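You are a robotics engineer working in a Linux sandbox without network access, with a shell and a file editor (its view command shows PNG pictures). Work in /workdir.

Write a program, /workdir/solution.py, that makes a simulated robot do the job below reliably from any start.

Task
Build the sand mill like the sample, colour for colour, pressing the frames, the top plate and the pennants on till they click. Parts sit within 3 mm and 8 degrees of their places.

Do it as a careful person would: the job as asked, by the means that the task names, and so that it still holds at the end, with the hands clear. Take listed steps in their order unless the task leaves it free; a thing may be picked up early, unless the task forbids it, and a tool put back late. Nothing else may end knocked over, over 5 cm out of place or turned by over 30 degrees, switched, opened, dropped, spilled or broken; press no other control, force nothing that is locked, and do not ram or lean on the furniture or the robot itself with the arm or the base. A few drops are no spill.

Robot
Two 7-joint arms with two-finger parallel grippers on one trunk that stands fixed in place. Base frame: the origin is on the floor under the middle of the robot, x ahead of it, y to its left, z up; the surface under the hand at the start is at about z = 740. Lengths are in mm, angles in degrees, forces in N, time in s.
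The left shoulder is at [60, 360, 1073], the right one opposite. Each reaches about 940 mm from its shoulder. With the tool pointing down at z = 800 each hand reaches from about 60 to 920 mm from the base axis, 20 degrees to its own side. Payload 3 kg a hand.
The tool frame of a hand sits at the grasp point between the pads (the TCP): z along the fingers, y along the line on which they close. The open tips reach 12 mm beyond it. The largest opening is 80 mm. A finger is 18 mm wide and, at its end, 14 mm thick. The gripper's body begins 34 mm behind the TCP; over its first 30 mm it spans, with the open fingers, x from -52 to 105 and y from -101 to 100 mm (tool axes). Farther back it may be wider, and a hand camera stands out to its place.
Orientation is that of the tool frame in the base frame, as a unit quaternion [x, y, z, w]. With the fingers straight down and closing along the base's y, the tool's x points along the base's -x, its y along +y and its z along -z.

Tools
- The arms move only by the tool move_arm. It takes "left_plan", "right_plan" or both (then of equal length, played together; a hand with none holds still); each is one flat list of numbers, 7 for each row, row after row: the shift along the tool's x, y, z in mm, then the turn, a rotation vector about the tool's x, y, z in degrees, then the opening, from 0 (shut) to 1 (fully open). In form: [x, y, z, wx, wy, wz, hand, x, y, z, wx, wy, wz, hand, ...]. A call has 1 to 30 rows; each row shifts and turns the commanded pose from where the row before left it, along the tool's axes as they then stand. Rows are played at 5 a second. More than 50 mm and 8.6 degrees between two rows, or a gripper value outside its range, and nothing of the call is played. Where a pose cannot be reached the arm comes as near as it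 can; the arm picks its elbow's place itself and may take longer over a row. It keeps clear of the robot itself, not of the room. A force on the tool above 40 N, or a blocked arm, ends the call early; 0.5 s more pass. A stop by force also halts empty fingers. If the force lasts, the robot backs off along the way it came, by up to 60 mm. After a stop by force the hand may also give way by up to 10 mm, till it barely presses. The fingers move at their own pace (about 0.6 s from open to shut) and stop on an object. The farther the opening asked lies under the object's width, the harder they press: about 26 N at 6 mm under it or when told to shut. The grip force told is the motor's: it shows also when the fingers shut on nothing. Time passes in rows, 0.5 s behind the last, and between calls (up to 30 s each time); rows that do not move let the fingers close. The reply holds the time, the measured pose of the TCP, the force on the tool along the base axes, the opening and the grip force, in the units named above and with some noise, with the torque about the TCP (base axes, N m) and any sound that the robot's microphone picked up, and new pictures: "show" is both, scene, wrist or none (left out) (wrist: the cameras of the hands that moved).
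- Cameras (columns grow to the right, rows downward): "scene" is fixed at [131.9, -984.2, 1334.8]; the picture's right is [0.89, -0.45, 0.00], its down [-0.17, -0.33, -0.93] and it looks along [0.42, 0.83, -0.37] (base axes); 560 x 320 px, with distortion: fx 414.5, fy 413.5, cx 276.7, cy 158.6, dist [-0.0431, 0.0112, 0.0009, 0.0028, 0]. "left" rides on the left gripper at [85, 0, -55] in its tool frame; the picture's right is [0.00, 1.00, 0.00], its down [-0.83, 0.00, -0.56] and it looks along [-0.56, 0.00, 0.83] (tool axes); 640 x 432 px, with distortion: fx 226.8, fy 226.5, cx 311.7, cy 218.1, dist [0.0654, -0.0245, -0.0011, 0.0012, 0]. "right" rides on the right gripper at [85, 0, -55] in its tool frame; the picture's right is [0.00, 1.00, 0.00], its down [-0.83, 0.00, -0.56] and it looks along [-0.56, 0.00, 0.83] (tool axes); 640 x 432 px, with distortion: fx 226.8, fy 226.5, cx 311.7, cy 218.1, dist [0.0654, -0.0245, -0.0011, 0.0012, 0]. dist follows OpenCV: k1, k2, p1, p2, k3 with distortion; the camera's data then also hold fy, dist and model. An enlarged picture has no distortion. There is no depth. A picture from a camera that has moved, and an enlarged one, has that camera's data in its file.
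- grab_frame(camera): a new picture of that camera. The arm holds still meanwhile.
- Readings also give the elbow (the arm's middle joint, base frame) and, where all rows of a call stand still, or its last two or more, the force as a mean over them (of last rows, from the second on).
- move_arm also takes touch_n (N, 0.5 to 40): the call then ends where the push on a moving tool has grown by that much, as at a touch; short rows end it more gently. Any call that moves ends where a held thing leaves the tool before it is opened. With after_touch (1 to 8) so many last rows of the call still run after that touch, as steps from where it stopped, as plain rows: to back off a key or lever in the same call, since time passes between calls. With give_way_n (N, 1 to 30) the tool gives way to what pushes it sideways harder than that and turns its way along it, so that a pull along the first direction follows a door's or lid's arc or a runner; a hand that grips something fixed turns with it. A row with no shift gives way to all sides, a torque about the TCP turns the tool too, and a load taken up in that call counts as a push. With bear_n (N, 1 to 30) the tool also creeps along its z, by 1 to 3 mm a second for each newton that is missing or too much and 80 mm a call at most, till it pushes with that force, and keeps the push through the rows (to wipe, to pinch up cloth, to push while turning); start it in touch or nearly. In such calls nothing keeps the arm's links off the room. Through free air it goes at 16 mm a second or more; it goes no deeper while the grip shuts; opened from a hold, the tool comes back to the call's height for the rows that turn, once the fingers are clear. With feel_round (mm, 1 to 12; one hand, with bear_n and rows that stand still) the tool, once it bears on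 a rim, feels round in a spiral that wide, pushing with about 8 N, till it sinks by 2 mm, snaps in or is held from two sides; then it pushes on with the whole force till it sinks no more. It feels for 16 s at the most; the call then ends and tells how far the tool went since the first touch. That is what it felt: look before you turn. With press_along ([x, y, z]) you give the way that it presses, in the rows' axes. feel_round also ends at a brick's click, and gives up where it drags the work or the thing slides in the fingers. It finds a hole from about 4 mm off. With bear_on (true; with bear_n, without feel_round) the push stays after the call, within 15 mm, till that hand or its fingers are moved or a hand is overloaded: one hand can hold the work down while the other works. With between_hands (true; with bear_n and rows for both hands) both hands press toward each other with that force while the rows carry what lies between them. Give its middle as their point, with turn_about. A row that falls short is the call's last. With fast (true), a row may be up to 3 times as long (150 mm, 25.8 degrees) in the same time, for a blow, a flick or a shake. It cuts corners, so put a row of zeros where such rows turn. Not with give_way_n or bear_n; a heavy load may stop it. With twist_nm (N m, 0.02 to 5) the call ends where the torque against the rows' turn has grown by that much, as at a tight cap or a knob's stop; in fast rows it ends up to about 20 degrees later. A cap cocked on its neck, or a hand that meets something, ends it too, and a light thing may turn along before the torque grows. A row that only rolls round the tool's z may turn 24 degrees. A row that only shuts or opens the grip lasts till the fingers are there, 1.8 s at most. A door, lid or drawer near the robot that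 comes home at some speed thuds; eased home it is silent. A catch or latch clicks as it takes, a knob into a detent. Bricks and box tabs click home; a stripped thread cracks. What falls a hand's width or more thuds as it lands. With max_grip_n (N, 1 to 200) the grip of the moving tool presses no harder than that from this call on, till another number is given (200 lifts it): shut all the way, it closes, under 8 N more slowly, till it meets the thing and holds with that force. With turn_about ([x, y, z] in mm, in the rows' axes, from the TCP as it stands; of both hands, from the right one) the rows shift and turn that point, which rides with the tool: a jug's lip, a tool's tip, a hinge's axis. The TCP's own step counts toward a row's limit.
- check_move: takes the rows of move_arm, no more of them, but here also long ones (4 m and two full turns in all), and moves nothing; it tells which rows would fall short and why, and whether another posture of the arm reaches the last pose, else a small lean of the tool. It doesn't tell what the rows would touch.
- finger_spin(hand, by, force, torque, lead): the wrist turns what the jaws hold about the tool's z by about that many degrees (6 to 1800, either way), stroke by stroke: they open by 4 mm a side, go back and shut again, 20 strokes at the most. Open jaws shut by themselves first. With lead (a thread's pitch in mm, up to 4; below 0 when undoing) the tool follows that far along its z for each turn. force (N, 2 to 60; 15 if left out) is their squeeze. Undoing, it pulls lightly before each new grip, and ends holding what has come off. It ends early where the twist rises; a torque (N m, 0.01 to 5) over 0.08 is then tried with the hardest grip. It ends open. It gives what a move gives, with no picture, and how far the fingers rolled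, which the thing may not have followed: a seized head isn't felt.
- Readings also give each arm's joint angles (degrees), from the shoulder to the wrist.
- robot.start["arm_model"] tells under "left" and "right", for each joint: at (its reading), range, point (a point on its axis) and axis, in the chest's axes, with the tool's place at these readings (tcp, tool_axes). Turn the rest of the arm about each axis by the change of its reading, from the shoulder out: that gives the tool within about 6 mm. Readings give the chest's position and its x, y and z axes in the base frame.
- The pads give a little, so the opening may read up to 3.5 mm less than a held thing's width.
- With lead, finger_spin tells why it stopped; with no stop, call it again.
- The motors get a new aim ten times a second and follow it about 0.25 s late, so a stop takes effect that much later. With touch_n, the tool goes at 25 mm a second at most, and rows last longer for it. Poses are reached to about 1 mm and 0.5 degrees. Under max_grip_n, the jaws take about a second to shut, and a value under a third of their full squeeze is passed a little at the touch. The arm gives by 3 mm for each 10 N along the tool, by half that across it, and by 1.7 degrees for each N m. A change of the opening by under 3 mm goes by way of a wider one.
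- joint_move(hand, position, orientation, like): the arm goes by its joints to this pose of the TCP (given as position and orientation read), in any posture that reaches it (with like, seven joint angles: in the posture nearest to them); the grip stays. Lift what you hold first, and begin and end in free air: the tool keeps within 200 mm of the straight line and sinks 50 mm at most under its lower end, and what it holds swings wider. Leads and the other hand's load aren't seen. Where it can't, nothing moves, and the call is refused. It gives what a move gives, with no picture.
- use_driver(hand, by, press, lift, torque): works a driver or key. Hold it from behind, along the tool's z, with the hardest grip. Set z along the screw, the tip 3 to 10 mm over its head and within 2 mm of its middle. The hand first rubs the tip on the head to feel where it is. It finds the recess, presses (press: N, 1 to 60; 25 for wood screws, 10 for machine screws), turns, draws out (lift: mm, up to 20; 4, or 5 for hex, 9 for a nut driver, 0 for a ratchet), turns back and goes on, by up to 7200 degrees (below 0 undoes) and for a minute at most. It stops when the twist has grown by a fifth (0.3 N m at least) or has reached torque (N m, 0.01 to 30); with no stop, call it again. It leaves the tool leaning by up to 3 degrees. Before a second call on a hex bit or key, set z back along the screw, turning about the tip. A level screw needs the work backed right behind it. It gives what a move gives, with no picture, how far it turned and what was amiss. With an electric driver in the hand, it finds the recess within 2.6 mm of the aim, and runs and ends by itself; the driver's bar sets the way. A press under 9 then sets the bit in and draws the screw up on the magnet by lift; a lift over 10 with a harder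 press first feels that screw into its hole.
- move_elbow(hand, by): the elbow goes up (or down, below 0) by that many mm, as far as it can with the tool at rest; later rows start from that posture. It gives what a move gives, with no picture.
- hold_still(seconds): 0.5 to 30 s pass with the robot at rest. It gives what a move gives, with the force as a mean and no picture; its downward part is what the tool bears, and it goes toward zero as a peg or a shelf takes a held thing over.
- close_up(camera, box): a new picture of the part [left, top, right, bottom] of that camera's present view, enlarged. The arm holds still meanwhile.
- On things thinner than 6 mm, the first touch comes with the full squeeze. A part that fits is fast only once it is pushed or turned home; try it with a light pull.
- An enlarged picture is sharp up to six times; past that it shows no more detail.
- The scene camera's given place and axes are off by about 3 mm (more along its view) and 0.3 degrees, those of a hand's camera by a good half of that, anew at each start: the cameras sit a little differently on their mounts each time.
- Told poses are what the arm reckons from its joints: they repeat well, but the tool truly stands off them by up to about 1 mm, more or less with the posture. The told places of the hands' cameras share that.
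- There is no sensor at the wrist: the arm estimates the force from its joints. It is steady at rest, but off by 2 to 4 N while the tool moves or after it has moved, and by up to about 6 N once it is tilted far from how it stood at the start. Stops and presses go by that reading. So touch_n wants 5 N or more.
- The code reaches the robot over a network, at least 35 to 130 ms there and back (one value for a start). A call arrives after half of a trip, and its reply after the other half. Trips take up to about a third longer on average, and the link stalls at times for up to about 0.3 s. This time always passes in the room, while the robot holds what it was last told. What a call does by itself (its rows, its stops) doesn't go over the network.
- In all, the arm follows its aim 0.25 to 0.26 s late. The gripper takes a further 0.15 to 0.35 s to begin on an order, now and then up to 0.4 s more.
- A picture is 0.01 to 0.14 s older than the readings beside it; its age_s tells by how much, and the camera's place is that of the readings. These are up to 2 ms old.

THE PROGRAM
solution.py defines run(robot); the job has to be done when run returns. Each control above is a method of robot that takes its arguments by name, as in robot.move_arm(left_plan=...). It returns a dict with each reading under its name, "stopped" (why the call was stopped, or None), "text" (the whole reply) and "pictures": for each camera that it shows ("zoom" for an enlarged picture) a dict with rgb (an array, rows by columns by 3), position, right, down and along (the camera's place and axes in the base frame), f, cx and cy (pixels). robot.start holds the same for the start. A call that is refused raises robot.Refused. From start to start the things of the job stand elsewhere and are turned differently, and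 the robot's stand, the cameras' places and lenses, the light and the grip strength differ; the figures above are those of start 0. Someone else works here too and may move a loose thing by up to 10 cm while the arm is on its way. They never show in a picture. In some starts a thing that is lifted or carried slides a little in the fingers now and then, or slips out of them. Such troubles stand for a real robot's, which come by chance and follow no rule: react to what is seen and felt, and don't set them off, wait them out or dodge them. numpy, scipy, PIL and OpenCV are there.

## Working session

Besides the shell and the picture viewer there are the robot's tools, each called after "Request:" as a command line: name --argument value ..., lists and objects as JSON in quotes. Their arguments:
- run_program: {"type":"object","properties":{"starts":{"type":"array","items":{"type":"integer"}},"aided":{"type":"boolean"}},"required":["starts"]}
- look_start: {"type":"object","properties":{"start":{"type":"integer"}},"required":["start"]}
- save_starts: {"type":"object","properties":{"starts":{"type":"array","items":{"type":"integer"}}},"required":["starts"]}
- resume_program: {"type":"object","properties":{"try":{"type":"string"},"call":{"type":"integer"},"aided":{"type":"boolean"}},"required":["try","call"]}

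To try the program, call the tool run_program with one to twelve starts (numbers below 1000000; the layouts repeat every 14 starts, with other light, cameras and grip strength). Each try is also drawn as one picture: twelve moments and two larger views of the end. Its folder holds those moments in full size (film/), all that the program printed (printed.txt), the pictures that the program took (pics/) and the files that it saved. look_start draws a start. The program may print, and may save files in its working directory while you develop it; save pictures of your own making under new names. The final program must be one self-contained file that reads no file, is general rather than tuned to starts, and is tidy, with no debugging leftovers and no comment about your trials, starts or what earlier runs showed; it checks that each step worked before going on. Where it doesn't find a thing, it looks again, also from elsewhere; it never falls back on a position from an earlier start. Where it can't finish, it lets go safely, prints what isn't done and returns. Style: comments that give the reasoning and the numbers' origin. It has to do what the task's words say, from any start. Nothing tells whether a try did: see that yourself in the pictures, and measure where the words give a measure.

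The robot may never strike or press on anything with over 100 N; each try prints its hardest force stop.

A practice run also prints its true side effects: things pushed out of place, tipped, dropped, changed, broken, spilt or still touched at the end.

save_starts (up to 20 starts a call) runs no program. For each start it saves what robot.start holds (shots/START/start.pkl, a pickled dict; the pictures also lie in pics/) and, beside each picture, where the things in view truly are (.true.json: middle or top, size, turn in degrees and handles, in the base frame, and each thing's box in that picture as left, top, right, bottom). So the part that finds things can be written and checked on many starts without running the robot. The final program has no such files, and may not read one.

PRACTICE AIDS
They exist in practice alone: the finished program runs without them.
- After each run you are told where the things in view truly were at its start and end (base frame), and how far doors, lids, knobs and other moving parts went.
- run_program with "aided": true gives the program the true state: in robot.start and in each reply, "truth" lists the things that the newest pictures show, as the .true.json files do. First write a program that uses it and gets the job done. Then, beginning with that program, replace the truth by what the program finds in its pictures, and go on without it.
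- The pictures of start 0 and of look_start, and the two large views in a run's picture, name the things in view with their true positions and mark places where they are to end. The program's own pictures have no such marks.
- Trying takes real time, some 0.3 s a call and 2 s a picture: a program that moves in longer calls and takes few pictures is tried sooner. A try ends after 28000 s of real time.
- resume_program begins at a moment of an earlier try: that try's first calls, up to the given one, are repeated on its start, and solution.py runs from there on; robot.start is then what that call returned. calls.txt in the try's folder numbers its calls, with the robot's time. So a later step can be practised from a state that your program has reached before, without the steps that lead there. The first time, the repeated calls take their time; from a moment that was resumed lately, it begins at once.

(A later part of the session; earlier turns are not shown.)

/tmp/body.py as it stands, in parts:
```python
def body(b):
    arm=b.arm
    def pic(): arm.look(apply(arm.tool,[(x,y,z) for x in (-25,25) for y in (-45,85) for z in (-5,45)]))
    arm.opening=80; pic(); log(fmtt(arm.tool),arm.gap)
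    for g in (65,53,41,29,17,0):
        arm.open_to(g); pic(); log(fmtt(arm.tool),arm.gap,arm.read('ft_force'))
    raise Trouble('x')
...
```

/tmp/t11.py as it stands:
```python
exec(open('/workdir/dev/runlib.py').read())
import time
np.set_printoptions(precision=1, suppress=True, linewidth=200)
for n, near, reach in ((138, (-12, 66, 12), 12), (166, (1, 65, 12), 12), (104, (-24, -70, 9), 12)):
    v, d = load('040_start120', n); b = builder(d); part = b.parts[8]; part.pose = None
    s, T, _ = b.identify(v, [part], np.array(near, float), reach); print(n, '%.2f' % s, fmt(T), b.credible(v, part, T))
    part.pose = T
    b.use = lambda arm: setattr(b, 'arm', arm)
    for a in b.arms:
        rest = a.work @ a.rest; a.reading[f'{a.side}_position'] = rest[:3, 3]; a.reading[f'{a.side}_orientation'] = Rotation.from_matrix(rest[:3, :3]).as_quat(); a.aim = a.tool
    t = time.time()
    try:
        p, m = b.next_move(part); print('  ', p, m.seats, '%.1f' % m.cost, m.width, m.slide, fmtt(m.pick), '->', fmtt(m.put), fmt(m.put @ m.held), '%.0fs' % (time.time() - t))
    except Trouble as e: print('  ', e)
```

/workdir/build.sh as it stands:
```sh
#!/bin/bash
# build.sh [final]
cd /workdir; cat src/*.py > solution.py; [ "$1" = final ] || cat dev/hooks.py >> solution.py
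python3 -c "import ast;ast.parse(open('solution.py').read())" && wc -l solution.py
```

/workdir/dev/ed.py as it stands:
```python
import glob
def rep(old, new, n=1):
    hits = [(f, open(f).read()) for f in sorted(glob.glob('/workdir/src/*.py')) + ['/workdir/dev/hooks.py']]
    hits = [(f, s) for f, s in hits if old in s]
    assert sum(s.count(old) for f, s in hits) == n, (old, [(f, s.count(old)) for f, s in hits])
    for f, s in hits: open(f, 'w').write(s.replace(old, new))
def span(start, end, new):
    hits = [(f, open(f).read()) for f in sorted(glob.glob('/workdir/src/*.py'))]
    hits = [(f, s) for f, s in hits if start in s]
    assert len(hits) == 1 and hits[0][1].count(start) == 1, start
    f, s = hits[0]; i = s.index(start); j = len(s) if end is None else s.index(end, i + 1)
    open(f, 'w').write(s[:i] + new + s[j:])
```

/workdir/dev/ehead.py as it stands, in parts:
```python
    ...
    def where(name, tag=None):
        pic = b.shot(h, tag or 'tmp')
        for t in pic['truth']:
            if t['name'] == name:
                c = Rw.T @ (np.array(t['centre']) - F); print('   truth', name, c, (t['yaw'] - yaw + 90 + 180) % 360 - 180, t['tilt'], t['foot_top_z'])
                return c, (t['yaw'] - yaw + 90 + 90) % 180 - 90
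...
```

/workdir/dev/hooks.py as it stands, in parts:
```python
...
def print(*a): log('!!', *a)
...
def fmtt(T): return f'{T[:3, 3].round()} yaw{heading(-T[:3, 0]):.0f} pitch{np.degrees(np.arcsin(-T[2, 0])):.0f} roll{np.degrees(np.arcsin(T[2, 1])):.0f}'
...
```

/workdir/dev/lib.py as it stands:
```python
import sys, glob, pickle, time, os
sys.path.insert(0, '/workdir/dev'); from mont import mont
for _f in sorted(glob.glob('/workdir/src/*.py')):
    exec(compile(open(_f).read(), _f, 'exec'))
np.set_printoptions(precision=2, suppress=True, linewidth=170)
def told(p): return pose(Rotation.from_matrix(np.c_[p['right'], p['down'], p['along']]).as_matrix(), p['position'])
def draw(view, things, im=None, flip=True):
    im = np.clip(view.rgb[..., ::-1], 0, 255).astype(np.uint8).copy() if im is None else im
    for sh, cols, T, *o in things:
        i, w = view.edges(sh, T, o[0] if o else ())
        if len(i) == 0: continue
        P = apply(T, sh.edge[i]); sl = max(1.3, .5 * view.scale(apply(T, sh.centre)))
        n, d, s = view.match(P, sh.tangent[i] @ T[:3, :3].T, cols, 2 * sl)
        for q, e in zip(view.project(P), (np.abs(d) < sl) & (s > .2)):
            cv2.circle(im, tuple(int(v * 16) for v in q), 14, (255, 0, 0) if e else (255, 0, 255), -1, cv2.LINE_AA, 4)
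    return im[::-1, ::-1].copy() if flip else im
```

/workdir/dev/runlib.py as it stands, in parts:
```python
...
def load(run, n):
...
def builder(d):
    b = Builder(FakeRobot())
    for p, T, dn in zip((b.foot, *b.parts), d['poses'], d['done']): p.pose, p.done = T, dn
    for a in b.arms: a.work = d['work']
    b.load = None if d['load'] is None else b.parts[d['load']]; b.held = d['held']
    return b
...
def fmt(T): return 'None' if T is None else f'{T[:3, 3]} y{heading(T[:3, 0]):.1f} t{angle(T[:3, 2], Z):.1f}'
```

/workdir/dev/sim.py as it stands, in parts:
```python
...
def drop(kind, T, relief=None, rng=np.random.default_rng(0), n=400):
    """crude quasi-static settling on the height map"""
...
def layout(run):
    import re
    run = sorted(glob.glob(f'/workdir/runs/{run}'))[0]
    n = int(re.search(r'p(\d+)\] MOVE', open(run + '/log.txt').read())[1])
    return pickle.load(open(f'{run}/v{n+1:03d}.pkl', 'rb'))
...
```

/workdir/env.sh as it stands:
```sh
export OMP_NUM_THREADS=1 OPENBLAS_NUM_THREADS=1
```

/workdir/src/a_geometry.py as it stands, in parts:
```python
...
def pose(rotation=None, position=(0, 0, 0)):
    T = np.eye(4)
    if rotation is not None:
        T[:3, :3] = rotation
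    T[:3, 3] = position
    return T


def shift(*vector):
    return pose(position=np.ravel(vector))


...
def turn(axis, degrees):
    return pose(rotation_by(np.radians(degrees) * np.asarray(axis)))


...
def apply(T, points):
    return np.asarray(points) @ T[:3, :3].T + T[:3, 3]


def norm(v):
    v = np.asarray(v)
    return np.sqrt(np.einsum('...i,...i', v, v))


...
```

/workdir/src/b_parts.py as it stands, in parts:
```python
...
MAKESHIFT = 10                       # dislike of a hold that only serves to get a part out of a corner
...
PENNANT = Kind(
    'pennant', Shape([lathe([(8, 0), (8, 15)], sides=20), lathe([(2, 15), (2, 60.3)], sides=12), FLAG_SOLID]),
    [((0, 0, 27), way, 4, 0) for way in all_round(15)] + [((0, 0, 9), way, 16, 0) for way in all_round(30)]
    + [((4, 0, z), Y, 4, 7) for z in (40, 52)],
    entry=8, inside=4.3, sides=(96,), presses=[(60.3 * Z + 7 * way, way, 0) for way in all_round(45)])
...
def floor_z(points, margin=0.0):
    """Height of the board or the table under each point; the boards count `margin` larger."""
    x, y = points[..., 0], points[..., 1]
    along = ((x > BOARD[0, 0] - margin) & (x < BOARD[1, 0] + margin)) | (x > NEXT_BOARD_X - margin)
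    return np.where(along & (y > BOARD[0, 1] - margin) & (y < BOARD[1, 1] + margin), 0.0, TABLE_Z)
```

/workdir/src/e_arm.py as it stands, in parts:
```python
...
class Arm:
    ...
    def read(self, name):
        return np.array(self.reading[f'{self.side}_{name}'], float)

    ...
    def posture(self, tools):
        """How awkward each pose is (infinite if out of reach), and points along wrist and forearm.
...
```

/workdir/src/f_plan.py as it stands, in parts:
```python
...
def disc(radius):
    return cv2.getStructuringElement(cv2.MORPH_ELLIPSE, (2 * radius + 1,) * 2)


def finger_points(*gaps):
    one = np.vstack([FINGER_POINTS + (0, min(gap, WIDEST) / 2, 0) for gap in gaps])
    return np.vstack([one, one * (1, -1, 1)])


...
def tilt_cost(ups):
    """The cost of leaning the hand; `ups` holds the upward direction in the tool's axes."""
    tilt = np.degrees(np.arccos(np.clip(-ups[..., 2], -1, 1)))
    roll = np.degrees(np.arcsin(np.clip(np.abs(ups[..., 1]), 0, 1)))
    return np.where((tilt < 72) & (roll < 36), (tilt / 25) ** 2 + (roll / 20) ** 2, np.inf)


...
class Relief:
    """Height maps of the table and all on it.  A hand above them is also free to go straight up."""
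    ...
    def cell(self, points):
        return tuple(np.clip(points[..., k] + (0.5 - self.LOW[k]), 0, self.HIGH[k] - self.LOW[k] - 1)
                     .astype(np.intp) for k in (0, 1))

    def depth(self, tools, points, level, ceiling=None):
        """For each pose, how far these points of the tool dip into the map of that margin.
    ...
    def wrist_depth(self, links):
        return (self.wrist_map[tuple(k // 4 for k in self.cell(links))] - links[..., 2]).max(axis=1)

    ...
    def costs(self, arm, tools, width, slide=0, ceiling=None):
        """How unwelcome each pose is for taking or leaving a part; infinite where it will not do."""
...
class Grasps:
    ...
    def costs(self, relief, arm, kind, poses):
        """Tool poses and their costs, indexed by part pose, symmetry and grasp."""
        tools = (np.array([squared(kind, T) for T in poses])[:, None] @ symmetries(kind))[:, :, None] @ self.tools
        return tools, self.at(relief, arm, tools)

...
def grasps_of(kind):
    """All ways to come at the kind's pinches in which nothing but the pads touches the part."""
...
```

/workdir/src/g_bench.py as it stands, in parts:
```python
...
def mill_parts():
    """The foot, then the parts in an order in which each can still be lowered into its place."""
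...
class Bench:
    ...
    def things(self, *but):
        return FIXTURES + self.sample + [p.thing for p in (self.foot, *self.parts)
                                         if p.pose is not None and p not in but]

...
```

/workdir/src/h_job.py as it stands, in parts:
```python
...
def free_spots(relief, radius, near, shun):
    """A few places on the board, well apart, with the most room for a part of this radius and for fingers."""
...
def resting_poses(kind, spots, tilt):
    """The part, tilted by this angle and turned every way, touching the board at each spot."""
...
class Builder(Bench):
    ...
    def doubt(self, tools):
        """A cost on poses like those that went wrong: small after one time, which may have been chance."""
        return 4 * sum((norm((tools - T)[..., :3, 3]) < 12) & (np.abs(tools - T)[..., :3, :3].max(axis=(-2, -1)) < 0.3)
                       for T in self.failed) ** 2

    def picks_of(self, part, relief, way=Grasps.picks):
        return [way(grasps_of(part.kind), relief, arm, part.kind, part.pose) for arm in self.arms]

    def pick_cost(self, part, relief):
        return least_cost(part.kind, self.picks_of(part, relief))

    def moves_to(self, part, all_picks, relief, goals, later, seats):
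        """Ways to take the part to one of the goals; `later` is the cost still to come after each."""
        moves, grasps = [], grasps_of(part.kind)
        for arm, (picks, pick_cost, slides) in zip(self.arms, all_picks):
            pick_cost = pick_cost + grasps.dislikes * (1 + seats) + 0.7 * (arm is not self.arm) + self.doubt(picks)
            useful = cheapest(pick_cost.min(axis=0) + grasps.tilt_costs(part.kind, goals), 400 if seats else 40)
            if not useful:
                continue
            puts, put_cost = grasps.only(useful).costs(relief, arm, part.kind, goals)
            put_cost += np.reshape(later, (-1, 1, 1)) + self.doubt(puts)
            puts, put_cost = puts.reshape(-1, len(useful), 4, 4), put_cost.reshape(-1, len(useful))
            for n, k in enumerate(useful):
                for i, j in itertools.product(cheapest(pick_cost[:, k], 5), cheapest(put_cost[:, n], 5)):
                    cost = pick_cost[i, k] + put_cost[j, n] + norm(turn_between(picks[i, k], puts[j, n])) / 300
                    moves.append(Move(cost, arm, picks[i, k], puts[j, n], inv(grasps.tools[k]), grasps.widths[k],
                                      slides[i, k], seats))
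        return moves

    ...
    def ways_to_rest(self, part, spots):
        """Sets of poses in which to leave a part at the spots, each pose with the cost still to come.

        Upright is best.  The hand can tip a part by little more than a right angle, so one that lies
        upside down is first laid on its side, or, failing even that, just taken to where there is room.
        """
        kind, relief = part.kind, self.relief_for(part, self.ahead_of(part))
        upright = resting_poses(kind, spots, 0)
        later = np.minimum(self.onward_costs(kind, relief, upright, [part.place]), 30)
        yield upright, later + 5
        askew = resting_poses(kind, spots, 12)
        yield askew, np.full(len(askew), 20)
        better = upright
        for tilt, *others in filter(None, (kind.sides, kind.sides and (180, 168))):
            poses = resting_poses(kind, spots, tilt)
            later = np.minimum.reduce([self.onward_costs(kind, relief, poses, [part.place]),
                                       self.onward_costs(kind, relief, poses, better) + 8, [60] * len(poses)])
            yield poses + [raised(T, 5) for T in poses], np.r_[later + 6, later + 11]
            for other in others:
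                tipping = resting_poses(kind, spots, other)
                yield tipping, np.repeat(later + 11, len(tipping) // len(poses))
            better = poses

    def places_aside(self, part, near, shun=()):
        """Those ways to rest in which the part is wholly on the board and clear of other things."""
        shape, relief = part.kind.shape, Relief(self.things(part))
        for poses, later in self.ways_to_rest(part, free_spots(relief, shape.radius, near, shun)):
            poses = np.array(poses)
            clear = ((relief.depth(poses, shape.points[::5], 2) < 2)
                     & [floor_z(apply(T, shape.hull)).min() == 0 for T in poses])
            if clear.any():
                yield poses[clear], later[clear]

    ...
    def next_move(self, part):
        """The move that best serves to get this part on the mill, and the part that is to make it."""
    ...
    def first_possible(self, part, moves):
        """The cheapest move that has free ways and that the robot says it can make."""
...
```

```bash
cd /workdir && for d in $(ls -d runs/02[5-9]_* runs/03[0-9]_* runs/04*); do if grep -q "END cpu" $d/log.txt 2>/dev/null; then n=$(grep -c "heard.*thud" $d/log.txt); r=$(grep -E "built|Not done" $d/log.txt | cut -c1-100); t=$(grep '!!' $d/log.txt | grep -vE "built|Not done" | sed -E 's/.*!! //' | cut -c1-42 | head -3 | tr '\n' '|'); if [ -n "$t" ]; then echo "$(basename $d) thud$n $(echo $r | grep -o 'built\|Not done') $t"; fi; fi; done | cut -c1-170
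```

```text
026_start12 thud0 Not done red pennant: no grasp is within reach|red pennant: no grasp is within reach|red pennant: no grasp is within reach|
026_start14 thud0 built purple pail: stopped in row 14 (left hand)|orange wheel: stopped in row 7 (left hand)|green sieve: stopped in row 3 (right hand)|
026_start5 thud0 built red pennant: no grasp is within reach|
026_start7 thud0 Not done white pan: no grasp is within reach|white pan: no grasp is within reach|white pan: it has moved|
027_start12 thud0 Not done red pennant: out of reach|red pennant: out of reach|red pennant: out of reach|
027_start21 thud0 built white top plate: out of reach|
027_start7 thud0 built red pennant: stopped in row 18 (left hand)|
029_start26 thud0 Not done red pennant: it does not sit right|red pennant: the fingers missed it|red pennant: it was not found|
029_start5 thud0 built purple pail: it has moved|yellow wheel: it does not sit right|
030_start30 thud0 built green sieve: stopped in row 8 (right hand)|
030_start31 thud0 built blue frame: stopped in row 11 (left hand):|red pennant: it has moved|red pennant: it has moved|
030_start41 thud0 built pink wheel: it has moved|
031_start46 thud0 built green frame: stopped in row 3 (right hand)|
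031_start48 thud0 built blue frame: stopped in row 7 (left hand): |
031_start53 thud0 Not done red frame: stopped in row 8 (left hand): t|red frame: no grasp is within reach|red frame: no grasp is within reach|
032_start46 thud0 built purple pail: stopped in row 11 (right hand|blue frame: stopped in row 4 (left hand): |orange wheel: stopped in row 8 (right hand|
032_start50 thud0 built purple pail: it has moved|purple pail: the wrist is locked|
032_start52 thud1 built white top plate: stopped in row 7 (left ha|
032_start53 thud0 built orange wheel: it does not sit right|
032_start54 thud1 Not done blue frame: it would not go into its seat|white pan: stopped in row 4 (left hand): t|white pan: it has moved|
033_start56 thud0 built blue frame: stopped in row 8 (left hand): |
033_start58 thud0 built orange wheel: stopped in row 8 (left hand)|
033_start59 thud0 Not done white pan: it has moved|blue frame: the fingers missed it|blue frame: stopped in row 4 (left hand): |
033_start63 thud0 Not done white pan: no grasp is within reach|white pan: no grasp is within reach|white pan: no grasp is within reach|
033_start66 thud0 built orange wheel: it has moved|
034_start63 thud1 built purple pail: stopped in row 6 (right hand)|purple pail: it does not sit right|yellow hopper: stopped in row 10 (right ha|
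034_start67 thud0 built purple pail: it has moved|
034_start73 thud0 built green frame: stopped in row 9 (left hand):|
034_start75 thud0 Not done purple pail: the fingers missed it|purple pail: no grasp is within reach|purple pail: no grasp is within reach|
034_start87 thud0 built purple pail: it would not go into its seat|
035_start75 thud0 Not done Stopped: x|
036_start103 thud1 Not done purple pail: it was not found|purple pail: it was not found|purple pail: it was not found|
036_start75 thud1 Not done purple pail: it was not found|purple pail: it was not found|purple pail: it was not found|
036_start87 thud1 built blue frame: stopped in row 10 (left hand):|orange wheel: stopped in row 1 (left hand)|white top plate: stopped in row 4 (left ha|
037_start103 thud1  purple pail: it was not found|purple pail: it was not found|purple pail: it was not found|
038_start63 thud0  white pan: no grasp is within reach|white pan: no grasp is within reach|white pan: no grasp is within reach|
039_start105 thud0 built purple pail: stopped in row 5 (left hand):|
039_start106 thud0 built purple pail: it has moved|
039_start107 thud0 built orange wheel: it has moved|
039_start109 thud0 built orange wheel: stopped in row 1 (left hand)|yellow hopper: stopped in row 4 (right han|
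039_start110 thud0 built green sieve: it has moved|
039_start112 thud0 built red frame: stopped in row 8 (left hand): t|
039_start113 thud0 built red pennant: it does not sit right|
040_start120 thud1 Not done purple pail: out of reach|white top plate: it has moved|white top plate: it does not sit right|
040_start121 thud0 built blue frame: it has moved|pink wheel: it has moved|
040_start124 thud0 built white pan: the fingers missed it|
```

```bash
cd /workdir && . ./env.sh && cat > dev/mc2.py <<'E'
exec(open('/workdir/dev/sim.py').read())
import time
np.set_printoptions(precision=0, suppress=True)
seed,N=int(sys.argv[1]),int(sys.argv[2]); rng=np.random.default_rng(seed)
runs = {}
for r in sorted(glob.glob('/workdir/runs/039*') + glob.glob('/workdir/runs/040*') + glob.glob('/workdir/runs/033*')): runs[int(r.split('start')[1]) % 14] = os.path.basename(r)
L = {k: layout(r) for k, r in runs.items()}
res=[]
for it in range(N):
    w=rng.choice(sorted(L)); d=dict(L[w]); k=rng.integers(13); parts=mill_parts()
    d['poses']=[p.design if i<=k else T for i,(p,T) in enumerate(zip(parts, d['poses']))]; d['done']=[i<=k for i in range(14)]; d['load']=None
    b=builder(d); p=b.parts[k]; b.use=lambda a: setattr(b,'arm',a)
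    if p.pose is None: continue
    for a in b.arms: a.reading[a.side+'_position']=(a.work@a.rest)[:3,3]; a.aim=a.tool
    relief=Relief(b.things(p)); relief.fill=cv2.morphologyEx(relief.tops,cv2.MORPH_CLOSE,disc(2))
    for _ in range(200):
        T = shift(apply(turn(Z, rng.uniform(0, 360)), (rng.uniform(50, 100), 0, 0))) @ p.pose
        c = apply(T, p.kind.shape.centre)
        if not (-155<c[1]<165 and -285<c[0]<300): continue
        if relief.fill[relief.cell(apply(T, p.kind.shape.points))].max() > 0.5: continue
        T=drop(p.kind,T,relief,rng,500); break
    else: continue
    p.pose=T; t=time.time()
    c=b.pick_cost(p,relief); m = None
    if c>25:
        try: q, m=b.next_move(p)
        except Trouble: pass
        print(it,'L',w,p,'centre',apply(T,p.kind.shape.centre),'z',(T[:3,2]*10),'x',T[:3,0]*10,'pick %.0f'%c,f'{q} seats {m.seats} c{m.cost:.0f} w{m.width} s{m.slide}' if m else 'NONE','%.0fs'%(time.time()-t),flush=True)
        d['poses'][k + 1] = T
        res.append((m is not None,k,d))
print(len(res), sum(not r[0] for r in res), N); pickle.dump(res,open(f'/tmp/mcm{seed}.pkl','wb'))
E
(timeout 560 python3 dev/mc2.py 1 250 > /tmp/m1.txt 2>&1 &) ; timeout 560 python3 dev/mc.py 11 120 > /tmp/m2.txt 2>&1; sleep 5; cat /tmp/m1.txt /tmp/m2.txt
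```

```text
11 L 7 blue frame centre [-64. 141.  26.] z [ 0.  2. 10.] x [-3.  9. -2.] pick inf red frame seats False c9 w12 s0.0 11s
47 L 2 red pennant centre [112.  72.  30.] z [ 0. -0. 10.] x [ 3. 10. -0.] pick inf NONE 9s
57 L 2 red pennant centre [-3. 81. 30.] z [ 0. -0. 10.] x [ 3. 10. -0.] pick inf NONE 5s
64 L 6 red pennant centre [105. 101.  30.] z [ 0.  0. 10.] x [-8. -6.  0.] pick inf NONE 4s
98 L 8 white top plate centre [-20. -71.   9.] z [-0. -0. 10.] x [10. -0.  0.] pick 46 white top plate seats True c31 w6 s0.0 7s
101 L 12 red frame centre [ 70. 144.  26.] z [ 0.  3. 10.] x [ 9.  3. -1.] pick 90 red frame seats True c101 w12 s-19.0 8s
118 L 7 red pennant centre [90. 33. 30.] z [-0.  0. 10.] x [ 7. -7.  0.] pick inf NONE 7s
131 L 13 red frame centre [-32. 142.  26.] z [-0.  3. 10.] x [-9.  4. -1.] pick 101 red frame seats True c115 w12 s10.0 8s
156 L 10 red pennant centre [17. 55. 30.] z [-0.  0. 10.] x [-6. -8.  0.] pick inf NONE 6s
161 L 5 purple pail centre [-20. 151.   2.] z [-0. -0. 10.] x [9. 3. 0.] pick 45 red frame seats False c10 w12 s0.0 18s
176 L 2 red pennant centre [16. 62. 30.] z [ 0. -0. 10.] x [ 3. 10. -0.] pick inf NONE 5s
211 L 6 red pennant centre [ 96. 123.  30.] z [ 0.  0. 10.] x [-8. -6.  0.] pick inf NONE 4s
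221 L 10 red frame centre [ 87. 142.  26.] z [-0.  3. 10.] x [ 1. 10. -3.] pick inf NONE 12s
224 L 3 red pennant centre [ 0. 83. 30.] z [ 0.  0. 10.] x [-9.  5.  0.] pick inf NONE 6s
236 L 3 red pennant centre [ 49. 125.  30.] z [ 0.  0. 10.] x [-9.  5.  0.] pick inf NONE 8s
245 L 2 red pennant centre [-17.  57.  30.] z [ 0. -0. 10.] x [ 3. 10. -0.] pick inf NONE 9s
16 11 250
0 w 0 purple pail centre [102. 117.  14.] z [ 2. 10.  1.] x [ 3. -2.  9.] pick inf skew inf NONE 8s
3 w 3 yellow wheel centre [-21.   5.  36.] z [ 0.  8. -6.] x [2. 6. 8.] pick inf skew 12 OK 31 8s
4 w 0 red pennant centre [68. 21. 14.] z [ 8. -6. -2.] x [4. 2. 9.] pick inf skew inf NONE 5s
5 w 3 red pennant centre [33. 43.  8.] z [10. -1.  2.] x [ 2.  6. -8.] pick inf skew inf NONE 4s
8 w 0 green sieve centre [90. 80.  9.] z [ 0. -0. 10.] x [ 9. -4. -0.] pick inf skew inf NONE 11s
12 w 0 orange wheel centre [-99. 155.   6.] z [ 7. -7.  3.] x [-7. -7. -0.] pick inf skew inf NONE 11s
14 w 3 red frame centre [-9. 72. 24.] z [10.  0. -0.] x [-0. 10.  0.] pick inf skew 20 OK 36 10s
20 w 3 white top plate centre [ 64. 137.   8.] z [-0.  2. 10.] x [ 9.  5. -1.] pick inf skew inf NONE 5s
30 w 0 red pennant centre [ 33. -24.  17.] z [6. 7. 5.] x [-5.  7. -5.] pick inf skew inf NONE 5s
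33 w 1 red pennant centre [-19.  46.   8.] z [ 9.  3. -1.] x [ 3. -8.  4.] pick inf skew inf NONE 5s
36 w 3 yellow hopper centre [-41.  62.  17.] z [ 8. -1.  5.] x [ 5.  2. -8.] pick inf skew inf NONE 9s
37 w 0 red pennant centre [ 22. -66.   8.] z [-4. -9. -1.] x [-9.  3.  4.] pick inf skew inf NONE 6s
38 w 3 red pennant centre [179.  29.   8.] z [-9. -3.  2.] x [-3.  3. -9.] pick inf skew 157 OK 169 5s
39 w 0 white top plate centre [-18.  60.  54.] z [-7.  7.  0.] x [ -0.   0. -10.] pick inf skew 19 OK 35 7s
40 w 2 red pennant centre [-114.  -13.   12.] z [-10.   2.  -1.] x [-1. -0. 10.] pick inf skew inf NONE 10s
41 w 2 white top plate centre [ 31. 155.  42.] z [ 2. -9.  4.] x [ 1. -3. -9.] pick inf skew inf NONE 7s
53 w 1 red pennant centre [93. 16.  5.] z [ 7.  7. -1.] x [-7.  7. -1.] pick inf skew inf NONE 8s
54 w 0 red pennant centre [-106.   21.   13.] z [10. -1. -1.] x [ 1.  0. 10.] pick 49 skew inf OK 78 11s
56 w 0 red pennant centre [ 90. 110.   4.] z [-1. 10.  1.] x [-5. -0. -8.] pick inf skew inf NONE 5s
61 w 3 green sieve centre [ 9. 54. 11.] z [ 0.  1. 10.] x [ 9. -4.  0.] pick inf skew inf NONE 9s
65 w 0 yellow hopper centre [ 72. 100.  20.] z [ 0.  0. 10.] x [-6. -8.  0.] pick inf skew inf NONE 10s
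68 w 2 yellow hopper centre [-38. 108.  17.] z [-4. -8.  5.] x [ 9. -5. -1.] pick inf skew inf NONE 11s
69 w 2 red pennant centre [-49. 114.   8.] z [ 8.  6. -2.] x [ 6. -7.  5.] pick inf skew inf NONE 5s
76 w 1 green frame centre [-20.  69.  35.] z [ 8. -6.  0.] x [  0.  -0. -10.] pick inf skew 23 OK 53 11s
77 w 0 yellow hopper centre [ 5. 48. 17.] z [-7.  4.  5.] x [7. 2. 7.] pick inf skew inf NONE 12s
78 w 2 red pennant centre [80. 36.  5.] z [ 1. 10. -1.] x [-10.   1.  -2.] pick inf skew inf NONE 6s
84 w 3 white pan centre [131. 141.   7.] z [-1. -4. -9.] x [ 7.  6. -3.] pick inf skew inf NONE 9s
90 w 1 red frame centre [-71. 126.  21.] z [-10.  -2.  -1.] x [  1. -10.   2.] pick inf skew 18 OK 33 7s
92 w 3 yellow hopper centre [-20. 144.  16.] z [-0. -3. -9.] x [-9.  4. -1.] pick inf skew inf NONE 9s
98 w 0 red pennant centre [106.  21.   5.] z [10. -3. -0.] x [-3. -9. -3.] pick inf skew inf NONE 4s
99 w 2 white top plate centre [-132.  -13.    9.] z [ -3.   1. -10.] x [-4. -9. -0.] pick inf skew 5 OK 28 7s
104 w 2 pink wheel centre [-14.  59.  18.] z [-9. -4. -3.] x [ 4. -9. -0.] pick inf skew 26 OK 32 20s
106 w 0 red pennant centre [-10.  75.  12.] z [-7.  7. -1.] x [-3. -1. 10.] pick inf skew inf NONE 7s
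107 w 1 purple pail centre [-8. 50. 15.] z [-8.  6.  1.] x [-6. -8. -3.] pick inf skew 18 OK 34 17s
108 w 1 red pennant centre [-164.  136.    4.] z [ 7.  5. -4.] x [-3.  8.  5.] pick 45 skew 20 OK 68 7s
117 w 1 red frame centre [-25.  81.  29.] z [ 0. -0. 10.] x [ 6. -8. -0.] pick inf skew 16 OK 48 7s
118 w 0 red pennant centre [-27.  54.  14.] z [ 9.  5. -0.] x [-5.  8.  4.] pick inf skew inf NONE 4s
0.7916666666666666
```

```bash
cd /workdir && . ./env.sh && cat dev/rbuild.sh; sed -n 1,130p src/a_geometry.py; cat > /tmp/t12.py <<'E'
exec(open('/workdir/dev/sim.py').read())
d0 = load('031_start53', 40)[1]
R = np.array([turn(Z, yaw) @ turn(Y, 180 + pitch) @ turn(X, roll) for yaw in range(0, 360, 15) for pitch in range(-60, 61, 15) for roll in range(-30, 31, 10)])
F = finger_points(0)
low = np.array([apply(T, F)[:, 2].min() for T in R])
for k in (6, 8, 11):
    d = dict(d0); parts = mill_parts()
    d['poses']=[p.design if i<=k else None for i,p in enumerate(parts)]; d['done']=[i<=k for i in range(14)]; d['load']=None
    b = builder(d); relief = Relief(b.things())
    print(k)
    for y in range(170, -80, -20):
        row = ''
        for x in range(-130, 290, 15):
            T = R.copy(); T[:, :3, 3] = np.array((x, y, 0)) - 8 * R[:, :3, 2]; T[:, 2, 3] = 3 - low + floor_z(np.array([x, y, 0]))
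            c = min(relief.costs(a, T, 0).min() for a in b.arms)
            row += '#' if relief.tops[relief.cell(np.array([x, y]))] > 3 else ' ' if c > 1e3 else '.' if c < 10 else 'o'
        print('%4d' % y, row)
E
time python3 /tmp/t12.py
```

```text
#!/bin/bash
# rbuild.sh RUN PICTURE SIDE [body.py]: program that goes on from the state saved with that picture
cd /workdir; . ./env.sh; ./build.sh > /dev/null
python3 - "$@" >> solution.py <<'P'
import sys, pickle, glob, re, base64, numpy as np
run, n, side = sys.argv[1], int(sys.argv[2]), sys.argv[3]
d = pickle.load(open(f'runs/{run}/v{n:03d}.pkl', 'rb')); d.pop('truth')
st = pickle.load(open(sorted(glob.glob('shots/*/start.pkl'))[0], 'rb'))
import json
lens = {s: {k: v for k, v in st['pictures'][s].items() if k != 'rgb'} for s in ('left', 'right')}
line = [l for l in open(f'runs/{run}/log.txt') if 'mounts' in l][0]
mounts = [[float(v) for v in m.split()] for m in re.findall(r'\[([^\]]*)\]', line[line.index('mounts'):])]
print('_D =', repr(base64.b64encode(pickle.dumps((d, st['arm_model'], lens, mounts, side)))))
print('''
import base64
def _resume(robot):
    d, model, lens, mounts, side = _pickle.loads(base64.b64decode(_D))
    robot.start.update(arm_model=model, pictures={s: dict(l, rgb=np.zeros((432, 640, 3))) for s, l in lens.items()})
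    def find_foot(b):
        for a, m in zip(b.arms, mounts):
            a.work = d['work']; a.aim = a.tool; a.mount = shift(m) @ CAMERA; a.gains = d['gains'] if a.side == side else a.gains
            a.opening = 0 if d['load'] is not None and a.side == side else a.gap
        log('foot mounts', *map(np.array, mounts))
        for p, T, dn in zip((b.foot, *b.parts), d['poses'], d['done']):
            p.pose, p.done = T, dn; p.pressed = dn and p.kind.clicks; b.arms[0].heard += 'snap' * p.pressed
            if dn and p.kind.axis is None: p.pose = alike(p.kind, T, p.design)
        b.arm = b.arms[side == 'right']; b.load = None if d['load'] is None else b.parts[d['load']]; b.held = d['held']
        body(b)
    Builder.find_foot = find_foot; Builder.survey = lambda b: None
_run2 = run
def run(robot): _resume(robot); _run2(robot)
def body(b): pass
''')
if len(sys.argv) > 4: print(open(sys.argv[4]).read())
P
"""Builds the toy sand mill like its sample.

Every part is found by fitting a small solid model to the hand cameras' pictures.  A grasp is then
chosen that suits both the place where the part lies and its seat on the mill; where there is none,
the part is first set down on a free spot in a better pose.  Before a part is seated, it and the mill
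are measured again with the same camera, so that slips in the fingers and camera errors cancel.

Lengths are in mm, angles in degrees, forces in N.  Poses are 4 x 4 matrices.
"""
import collections
import contextlib
import functools
import itertools
import re

import cv2
import numpy as np
from scipy.ndimage import maximum_filter1d
from scipy.spatial import ConvexHull, Delaunay
from scipy.spatial.transform import Rotation

# ----------------------------------------------------------------------------------------------
# Poses
# ----------------------------------------------------------------------------------------------

X, Y, Z = np.eye(3)


def pose(rotation=None, position=(0, 0, 0)):
    T = np.eye(4)
    if rotation is not None:
        T[:3, :3] = rotation
    T[:3, 3] = position
    return T


def shift(*vector):
    return pose(position=np.ravel(vector))


def rotation_by(vector):
    """Rotation matrix of a rotation vector in radians."""
    return cv2.Rodrigues(np.asarray(vector, float))[0]


def turn(axis, degrees):
    return pose(rotation_by(np.radians(degrees) * np.asarray(axis)))


def inv(T):
    return pose(T[:3, :3].T, -T[:3, :3].T @ T[:3, 3])


def apply(T, points):
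    return np.asarray(points) @ T[:3, :3].T + T[:3, 3]


def norm(v):
    v = np.asarray(v)
    return np.sqrt(np.einsum('...i,...i', v, v))


def unit(v):
    v = np.asarray(v, float)
    return v / np.maximum(norm(v), 1e-9)[..., None]


def dot(a, b):
    return np.sum(a * b, axis=-1)


def square_to(v, axis):
    """The part of v that is square to the unit vector `axis`."""
    return v - axis * dot(v, axis)[..., None]


def angle(a, b):
    return float(np.degrees(np.arccos(np.clip(unit(a) @ unit(b), -1, 1))))


def turn_between(A, B):
    """Rotation vector, in degrees and in the axes of A, that leads from A to B."""
    return Rotation.from_matrix(A[:3, :3].T @ B[:3, :3]).as_rotvec(degrees=True)


def swing(a, b):
    """The least rotation that takes direction a to direction b."""
    axis = np.cross(a, b)
    if norm(axis) < 1e-6:
        axis = np.cross(a, X if abs(a[0]) < 0.9 else Y)
    return turn(unit(axis), angle(a, b))


def about(point, T):
    return shift(point) @ T @ shift(-np.asarray(point))


def blend(A, B, share):
    step = rotation_by(np.radians(turn_between(A, B)) * share)
    return pose(A[:3, :3] @ step, A[:3, 3] + share * (B[:3, 3] - A[:3, 3]))


def heading(v):
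    return float(np.degrees(np.arctan2(v[1], v[0])))


def wrap(degrees):
    return (degrees + 180) % 360 - 180


# ----------------------------------------------------------------------------------------------
# Solid models.  A solid is a stack of closed rings of points, capped at both ends.
# ----------------------------------------------------------------------------------------------

def prism(outline, low, high, axis=2):
    """An anticlockwise outline, in the two axes that follow `axis`, drawn out along that axis."""
    rings = np.array([[(a, b, h) for a, b in outline] for h in (low, high)], float)
    return np.roll(rings, axis + 1, axis=2)


def block(x, y, z):
    (x0, x1), (y0, y1) = sorted(x), sorted(y)
    return prism([(x0, y0), (x1, y0), (x1, y1), (x0, y1)], *sorted(z))


def lathe(profile, at=(0, 0), axis=2, sides=32):
    """A turned body; the (radius, height) profile runs up the outside, then down the inside."""
    a = np.arange(sides) * 2 * np.pi / sides
    rings = np.array([np.c_[at[0] + r * np.cos(a), at[1] + r * np.sin(a), np.full(sides, h)]
                      for r, h in profile])
6
 170                             
 150                             
 130                             
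 110 .......o o oo             # 
  90 ........o... o     ###  ### 
  70 ........  o ..o   #######  .
  50 ....           .   ## ##    
  30 ....           ... o......o.
  10 .... # ###  # ..............
 -10 ....   ##   # .........  ...
 -30 ....          ..........  ..
 -50 ............................
 -70 ............................
8
 170                             
 150                             
 130                             
 110 ....                      # 
  90 .....              ###  ### 
  70 .......           #######  .
  50 ....               ## ##    
  30 ....           ... o......o.
  10 .... # ###  # ..............
 -10 ....   ##   # .........  ...
 -30 ....          ..........  ..
 -50 ............................
 -70 ............................
11
 170                             
 150                             
 130                             
 110 ..o                       # 
  90 ...o               ###  ### 
  70 ......            #######  .
  50 ....               ## ##    
  30 ....               o......o.
  10 ...  #####  # ..............
 -10 ...    ##   # .........  ...
 -30 ...o          ..........  ..
 -50 ............................
 -70 ............................
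real	0m39.128s
user	0m39.008s
sys	0m0.104s
```

```bash
cd /workdir && . ./env.sh && cat > /tmp/t13.py <<'E'
exec(open('/workdir/dev/sim.py').read())
np.set_printoptions(precision=1, suppress=True, linewidth=200)
ds=[load(r,40)[1] for r in ('031_start53','031_start55','031_start43','031_start46')]
res = pickle.load(open('/tmp/mc11.pkl', 'rb'))
for it in (37, 40, 53, 78, 98, 30):
    ok, w, k, T = res[it]; d = dict(ds[w]); parts = mill_parts()
    d['poses']=[p.design if i<=k else None for i,p in enumerate(parts)]; d['done']=[i<=k for i in range(14)]; d['load']=None
    b = builder(d); p = b.parts[k]; relief = Relief(b.things()); p.pose = T
    print(it, 'base', apply(T, (0, 0, 7)), 'mast', apply(T, (0, 0, 27)), 'tip', apply(T, (0, 0, 60)), 'flag', apply(T, (21, 0, 51)))
    g = grasps_of(PENNANT); tools = T @ g.tools; keep = np.isfinite(tilt_cost(tools[:, 2]))
    for arm in b.arms[:1]:
        strain, links = arm.posture(tools)
        wr = relief.wrist_depth(links[:, :-2]); body = relief.depth(tools, arm.body, 0)
        fing = np.array([relief.depth(t[None], finger_points(wd + 1, wd + 7), 0)[0] for t, wd in zip(tools, g.widths)])
        bad = np.maximum(wr, 0) + np.maximum(body, 0) + np.maximum(fing, 0) + np.where(keep & np.isfinite(strain), 0, 1e3)
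        for j in np.argsort(bad)[:3]: print('   ', g.widths[j], fmtt(tools[j]), 'wrist %.1f body %.1f fing %.1f' % (wr[j], body[j], fing[j]))
E
python3 /tmp/t13.py
```

```text
37 base [ 36.5 -46.6   8.1] mast [ 29.1 -65.    5.7] tip [ 16.9 -95.4   1.7] flag [  2.4 -81.1  12. ]
    4 [ 28. -68.  12.] yaw70 pitch27 roll-4 wrist -115.1 body -22.1 fing 4.2
    4 [ 30. -67.  12.] yaw-114 pitch-17 roll-11 wrist -152.4 body -21.0 fing 5.6
    4 [ 30. -67.  12.] yaw66 pitch17 roll11 wrist -152.4 body -21.5 fing 5.6
40 base [-90.1 -17.1   8.4] mast [-109.5  -13.     5.9] tip [-141.5   -6.2    1.7] flag [-135.7   -8.9   23.6]
    4 [-121.  -11.   16.] yaw-13 pitch17 roll4 wrist -141.2 body -32.3 fing 0.9
    4 [-122.  -11.   16.] yaw-14 pitch27 roll4 wrist -134.6 body -14.0 fing 2.1
    4 [-125.  -11.   16.] yaw164 pitch-47 roll-4 wrist -91.0 body -6.0 fing 2.3
53 base [82.4 -5.7  8.8] mast [96.2  8.6  6.5] tip [118.9  32.2   2.7] flag [97.5 40.   1.1]
    4 [99.  7. 14.] yaw-146 pitch-21 roll-23 wrist -84.4 body 164.2 fing 7.0
    4 [99.  7. 14.] yaw34 pitch21 roll23 wrist -84.4 body 164.6 fing 7.0
    16 [84. -7. 15.] yaw38 pitch12 roll23 wrist -108.9 body 181.9 fing 7.7
78 base [85.5 12.7  8.2] mast [86.9 32.6  7.2] tip [89.2 65.5  5.5] flag [68.2 57.7  1.1]
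    16 [84. 14. 16.] yaw96 pitch36 roll-13 wrist -58.7 body 217.8 fing 25.5
    16 [84. 14. 16.] yaw-84 pitch-36 roll13 wrist -58.7 body 219.1 fing 25.5
    16 [84. 11. 14.] yaw-84 pitch-36 roll13 wrist -55.9 body 221.8 fing 28.6
98 base [85.4 33.6  8.4] mast [104.6  28.1   7.4] tip [136.3  19.1   5.8] flag [121.9   2.5  -0.7]
    4 [106.  24.  13.] yaw-4 pitch-19 roll34 wrist -69.3 body 152.8 fing 10.4
    4 [109.  23.  12.] yaw-10 pitch-11 roll34 wrist -72.0 body 160.1 fing 10.3
    4 [105.  24.  13.] yaw-10 pitch-11 roll34 wrist -72.8 body 161.2 fing 9.4
30 base [ 23.4 -44.9   9.1] mast [ 34.5 -31.3  18.7] tip [52.9 -8.9 34.6] flag [38.3  0.4 19.7]
    16 [ 21. -51.  11.] yaw-141 pitch-46 roll-22 wrist -89.8 body 16.3 fing 12.2
    16 [ 21. -51.  10.] yaw-151 pitch-55 roll-22 wrist -38.0 body 23.8 fing 12.7
    16 [ 21. -51.  11.] yaw39 pitch46 roll22 wrist -89.8 body 26.1 fing 12.2
```

```bash
cd /workdir && . ./env.sh && grep -h "MOVE.* w[0-7] " runs/03[89]_*/log.txt runs/040*/log.txt | grep -v pennant | cut -c1-170; grep -B8 -A3 "fingers missed" runs/040_start124/log.txt | cut -c1-200;  grep -B6 -A3 "joint 6 at its end" runs/040_start120/log.txt | cut -c1-260
```

```text
[133s c92 p39] MOVE purple pail ASIDE right cost 50.2 w5 s10 [ 46. 152.  21.] yaw105 pitch25 roll-18 -> [  91. -112.   36.] yaw120 pitch30 roll0
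[145s c93 p40] MOVE purple pail ASIDE right cost 50.1 w5 s10 [ 47. 153.  21.] yaw105 pitch25 roll-18 -> [  91. -112.   36.] yaw120 pitch30 roll0
[165s c90 p45] MOVE purple pail ASIDE right cost 21.1 w5 s0 [-93. 154.  24.] yaw105 pitch30 roll0 -> [-133.   71.   36.] yaw105 pitch30 roll0
[145s c92 p40] MOVE purple pail ASIDE right cost 50.4 w5 s10 [ 47. 154.  21.] yaw105 pitch25 roll-18 -> [  97. -112.   36.] yaw120 pitch30 roll0
[701s c490 p110] MOVE white top plate seat left cost 56.1 w6 s0 [-68. -75.  23.] yaw-84 pitch-5 roll0 -> [-65.   1. 203.] yaw-90 pitch-0 roll0
[835s c551 p138] MOVE white top plate ASIDE left cost 38.6 w6 s10 [-60.  59.  31.] yaw82 pitch-4 roll-15 -> [-225.   67.   27.] yaw59 pitch10 roll6
[933s c596 p166] MOVE white top plate ASIDE left cost 49.9 w6 s16 [-49.  59.  31.] yaw78 pitch-8 roll-29 -> [-164.  -43.   27.] yaw29 pitch-10 roll-6
[163s c92 p40] MOVE purple pail ASIDE right cost 51.5 w5 s10 [ 46. 153.  21.] yaw105 pitch25 roll-18 -> [ 103. -116.   36.] yaw180 pitch30 roll0
[105s c35 p28]   identify [230.  -2.  15.] 35 -> yellow hopper 0.54 [231.1 -25.8   0. ] y0.6 t0.0  2.4s
[105s c36 p29]   identify [231. -26.  20.] 12 -> yellow hopper 0.73 [230.7 -26.    0.4] y0.2 t0.0  0.7s
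[105s c36 p29]   identify [157. -50.  15.] 35 -> green sieve 0.60 [157.9 -46.5   0.1] y7.9 t0.0  0.6s
[105s c37 p30]   identify [158. -47.   9.] 12 -> green sieve 0.78 [157.6 -46.5   0.4] y8.1 t0.0  0.6s
[105s c37 p30]   identify [ 285. -101.   15.] 35 -> red pennant 0.66 [281.5 -98.6  -0.2] y10.0 t27.0  1.3s
[105s c38 p31]   identify [ 300. -104.   24.] 12 -> red pennant 0.69 [280.  -97.5  -4.3] y-130.6 t70.5  3.6s
[105s c39 p31] MOVE white pan seat left cost 2.9 w50 s0 [  17. -117.   18.] yaw-78 pitch-10 roll0 -> [-20.  -0.  23.] yaw-0 pitch-10 roll0
[130s c46 p32]   measure white pan [  16.4 -117.1    0.1] y102.5 t0.0 moved[-0.2 -0.4  0. ] s0.63 
[139s c52 p32] !! white pan: the fingers missed it
[151s c59 p34]   identify [  17. -116.    7.] 15 -> white pan 0.50 [   5.1 -111.8   32.3] y-173.7 t105.0  2.5s
[151s c59 p34]   measure white pan None  
[151s c59 p34]   identify [-20. -87.  15.] 35 -> white pan 0.76 [-15.9 -85.4   0.4] y97.0 t0.0  0.9s
[167s c67 p38]   held d [-0.2  0.  -0.3] [ 0.3  0.3 -0.2] gap 49.1 s0.67 
[170s c70 p39]   held d [0.1 0.  0. ] [-0.1 -0.  -0.2] gap 49.1 s0.70 
[170s c71 p40]   base teal foot [-1.2 -0.6  0.4] y-0.1 t0.0 d [-1.2 -0.6  0.4] s0.87 
[187s c90 p40]   lower True off [-1.   0.6 -0.1] F [-2.5 -0.5  2.1] calls 19
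[190s c93 p41]   check white pan [-1.   0.6 -0.5] [0.3 0.7 0.5] s0.96
[190s c94 p41] MOVE purple pail seat left cost 14.7 w32 s0 [  65. -167.    6.] yaw-102 pitch-56 roll0 -> [40. -1. 30.] yaw15 pitch30 roll-0
[203s c97 p41]   STOP left None ['row 6 (row 6: joint 6 at its end (1 is at the shoulder); short by 7.0 mm and 6.0 degrees)'] [  62. -159.   48.] yaw-89 pitch-53 roll5 [  94.    66.   -53.6  132.4    1.8  -32.9 -107.6]
[203s c97 p41] !! purple pail: out of reach
[218s c106 p43]   measure purple pail [  75.8 -145.1    3.4] y154.0 t88.2 moved[ 5.  -2.6  1. ] s0.72 
[220s c109 p45]   measure purple pail [  77.6 -143.8    5. ] y-49.3 t91.1 moved[1.8 1.4 1.6] s0.63 
```

```bash
cd /workdir && . ./env.sh && python3 - <<'E'
exec(open('dev/ed.py').read())
rep("""        for arm, (picks, pick_cost, slides) in zip(self.arms, all_picks):
            pick_cost = pick_cost + grasps.dislikes * (1 + seats) + 0.7 * (arm is not self.arm) + self.doubt(picks)
""", """        dislikes = grasps.dislikes + seats * np.where(grasps.dislikes < MAKESHIFT, grasps.dislikes, 40)
        for arm, (picks, pick_cost, slides) in zip(self.arms, all_picks):
            pick_cost = pick_cost + dislikes + 0.7 * (arm is not self.arm) + self.doubt(picks)
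""")
E
./build.sh; python3 /tmp/t11.py | tail -2; dev/rbuild.sh 040_start120 110 left; grep -n "c490\|c489" runs/040_start120/log.txt | head -3; sed -n 485,495p runs/040_start120/calls.txt | cut -c1-120
```

```text
2475 solution.py
104 0.92 [-24.6 -69.9  -0.2] y-0.9 t0.0 True
   white top plate False 67.1 6 0.0 [-68. -75.  23.] yaw-84 pitch-5 roll0 -> [-149.   63.   27.] yaw-60 pitch12 roll0 [-108.1   80.4    5. ] y-150.0 t12.0 13s
147:[701s c489 p110]   check orange wheel [ 1.2 -0.5  0.4] [0.  0.1 0. ] s0.90
148:[701s c490 p110] MOVE white top plate seat left cost 56.1 w6 s0 [-68. -75.  23.] yaw-84 pitch-5 roll0 -> [-65.   1. 203.] yaw-90 pitch-0 roll0
485 698.1 s close_up
486 698.3 s close_up
487 700.6 s move_arm
488 700.7 s close_up
489 700.9 s close_up
490 709.5 s check_move
491 713.1 s move_arm
492 716.3 s move_arm
493 718.8 s move_arm
494 720.0 s move_elbow
495 720.1 s close_up
```

```bash
cd /workdir && . ./env.sh && cat > /tmp/t14.py <<'E'
exec(open('/workdir/dev/runlib.py').read())
np.set_printoptions(precision=1, suppress=True, linewidth=200)
v, d = load('040_start120', 110); b = builder(d); part = b.parts[8]
b.use = lambda arm: setattr(b, 'arm', arm)
for a in b.arms:
    rest = a.work @ a.rest; a.reading[f'{a.side}_position'] = rest[:3, 3]; a.reading[f'{a.side}_orientation'] = Rotation.from_matrix(rest[:3, :3]).as_quat(); a.aim = a.tool
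relief = Relief(b.things(part))
spots_ = free_spots(relief, part.kind.shape.radius, part.pose[:3, 3], ()); print(spots_)
picks = b.picks_of(part, relief)
for n, (goals, later) in enumerate(b.places_aside(part, part.pose[:3, 3])):
    print(len(goals), later)
    for T in goals[:12]: print('    ', fmt(T))
    moves = b.moves_to(part, picks, relief, goals, later, False)
    for m in sorted(moves, key=first)[:4]: print('  ', '%.1f' % m.cost, fmtt(m.put), b.first_possible(part, [m]) is not None)
    if n == 1: break
E
python3 /tmp/t14.py
```

```text
[array([-127,  -68]), array([-181,   70]), array([-25, -80]), array([-109,   82])]
4 [25.2 35.  35.  35. ]
     [-181.   70.    0.] y0.0 t0.0
     [-25. -80.   0.] y0.0 t0.0
     [-109.   82.    0.] y0.0 t0.0
     [-109.   82.    0.] y30.0 t0.0
   75.2 [-225.   70.   23.] yaw-90 pitch-0 roll0 True
   110.3 [ 19. -80.  23.] yaw90 pitch-0 roll0 True
   110.3 [ 19. -80.  23.] yaw90 pitch-0 roll0 True
29 [20 20 20 20 20 20 20 20 20 20 20 20 20 20 20 20 20 20 20 20 20 20 20 20 20 20 20 20 20]
     [-127.9  -69.6    5. ] y150.0 t12.0
     [-127.   -66.1   11.2] y-90.0 t12.0
     [-128.6  -67.1   11.2] y-30.0 t12.0
     [-181.    71.9    5. ] y0.0 t12.0
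     [-182.9   70.    11.2] y0.0 t12.0
     [-182.6   69.1   11.2] y30.0 t12.0
     [-181.9   68.4   11.2] y60.0 t12.0
     [-182.9   70.     5. ] y90.0 t12.0
     [-181.    68.1   11.2] y90.0 t12.0
     [-180.1   68.4   11.2] y120.0 t12.0
     [-181.9   68.4    5. ] y150.0 t12.0
     [-179.4   69.1   11.2] y150.0 t12.0
   66.8 [ 19. -83.  27.] yaw90 pitch12 roll0 True
   67.1 [-149.   63.   27.] yaw-60 pitch12 roll0 True
   67.1 [-221.   51.   27.] yaw-60 pitch12 roll0 True
   67.1 [-206.   33.   27.] yaw-30 pitch12 roll0 True
```

```bash
cd /workdir && . ./env.sh && python3 - <<'E'
exec(open('dev/ed.py').read())
rep("""        askew = resting_poses(kind, spots, 12)
        yield askew, np.full(len(askew), 20)
""", """        askew = resting_poses(kind, spots, 12)           # from these it tips to the nearest upright pose
        nearest = [norm((T @ np.array(kind.likes)[:, None] - upright).reshape(-1, 16)).argmin() for T in askew]
        yield askew, later[np.mod(nearest, len(upright))] + 18
""")
rep("relief.depth(poses, shape.points[::5], 2) < 2", "relief.depth(poses, shape.points[::5], 1) < 1")
E
./build.sh; python3 /tmp/t14.py;  python3 /tmp/t11.py | tail -1
```

```text
2476 solution.py
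[array([-127,  -68]), array([-181,   70]), array([-25, -80]), array([-109,   82])]
8 [25.2 25.1 25.1 25.3 25.3 35.  35.  35. ]
     [-181.   70.    0.] y0.0 t0.0
     [-181.   70.    0.] y30.0 t0.0
     [-181.   70.    0.] y60.0 t0.0
     [-181.   70.    0.] y120.0 t0.0
     [-181.   70.    0.] y150.0 t0.0
     [-25. -80.   0.] y0.0 t0.0
     [-109.   82.    0.] y0.0 t0.0
     [-109.   82.    0.] y30.0 t0.0
   71.9 [-219.   48.   23.] yaw-60 pitch-0 roll0 True
   75.2 [-225.   70.   23.] yaw-90 pitch-0 roll0 True
   92.0 [-203.   32.   23.] yaw-30 pitch-0 roll0 True
   92.1 [-159.   32.   23.] yaw30 pitch-0 roll0 True
40 [47.4 19.8 18.1 18.2 19.8 19.8 38.2 38.2 38.1 38.1 38.1 38.1 38.2 38.2 38.3 38.3 38.3 38.3 38.2 38.2 38.1 38.1 38.1 38.1 38.2 38.3 38.3 38.3 38.3 48.  48.  48.  48.  48.  48.  48.  48.  48.  48.
 48. ]
     [-128.6  -68.9   11.2] y30.0 t12.0
     [-127.9  -69.6    5. ] y150.0 t12.0
     [-125.1  -68.    11.2] y180.0 t12.0
     [-127.   -66.1   11.2] y-90.0 t12.0
     [-126.1  -66.4    5. ] y-30.0 t12.0
     [-128.6  -67.1   11.2] y-30.0 t12.0
     [-181.    71.9    5. ] y0.0 t12.0
     [-182.9   70.    11.2] y0.0 t12.0
     [-181.9   71.6    5. ] y30.0 t12.0
     [-182.6   69.1   11.2] y30.0 t12.0
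     [-182.6   70.9    5. ] y60.0 t12.0
     [-181.9   68.4   11.2] y60.0 t12.0
   65.2 [-87. -68.  43.] yaw90 pitch0 roll-12 True
   65.7 [-173.  -68.   25.] yaw-90 pitch-0 roll12 True
   65.7 [-127. -114.   25.] yaw-0 pitch-0 roll12 True
   66.7 [-87. -91.  25.] yaw60 pitch-0 roll12 True
   white top plate False 65.9 6 0.0 [-68. -75.  23.] yaw-84 pitch-5 roll0 -> [-87. -68.  43.] yaw90 pitch0 roll-12 [-125.1  -68.    11.2] y-0.0 t12.0 8s
```

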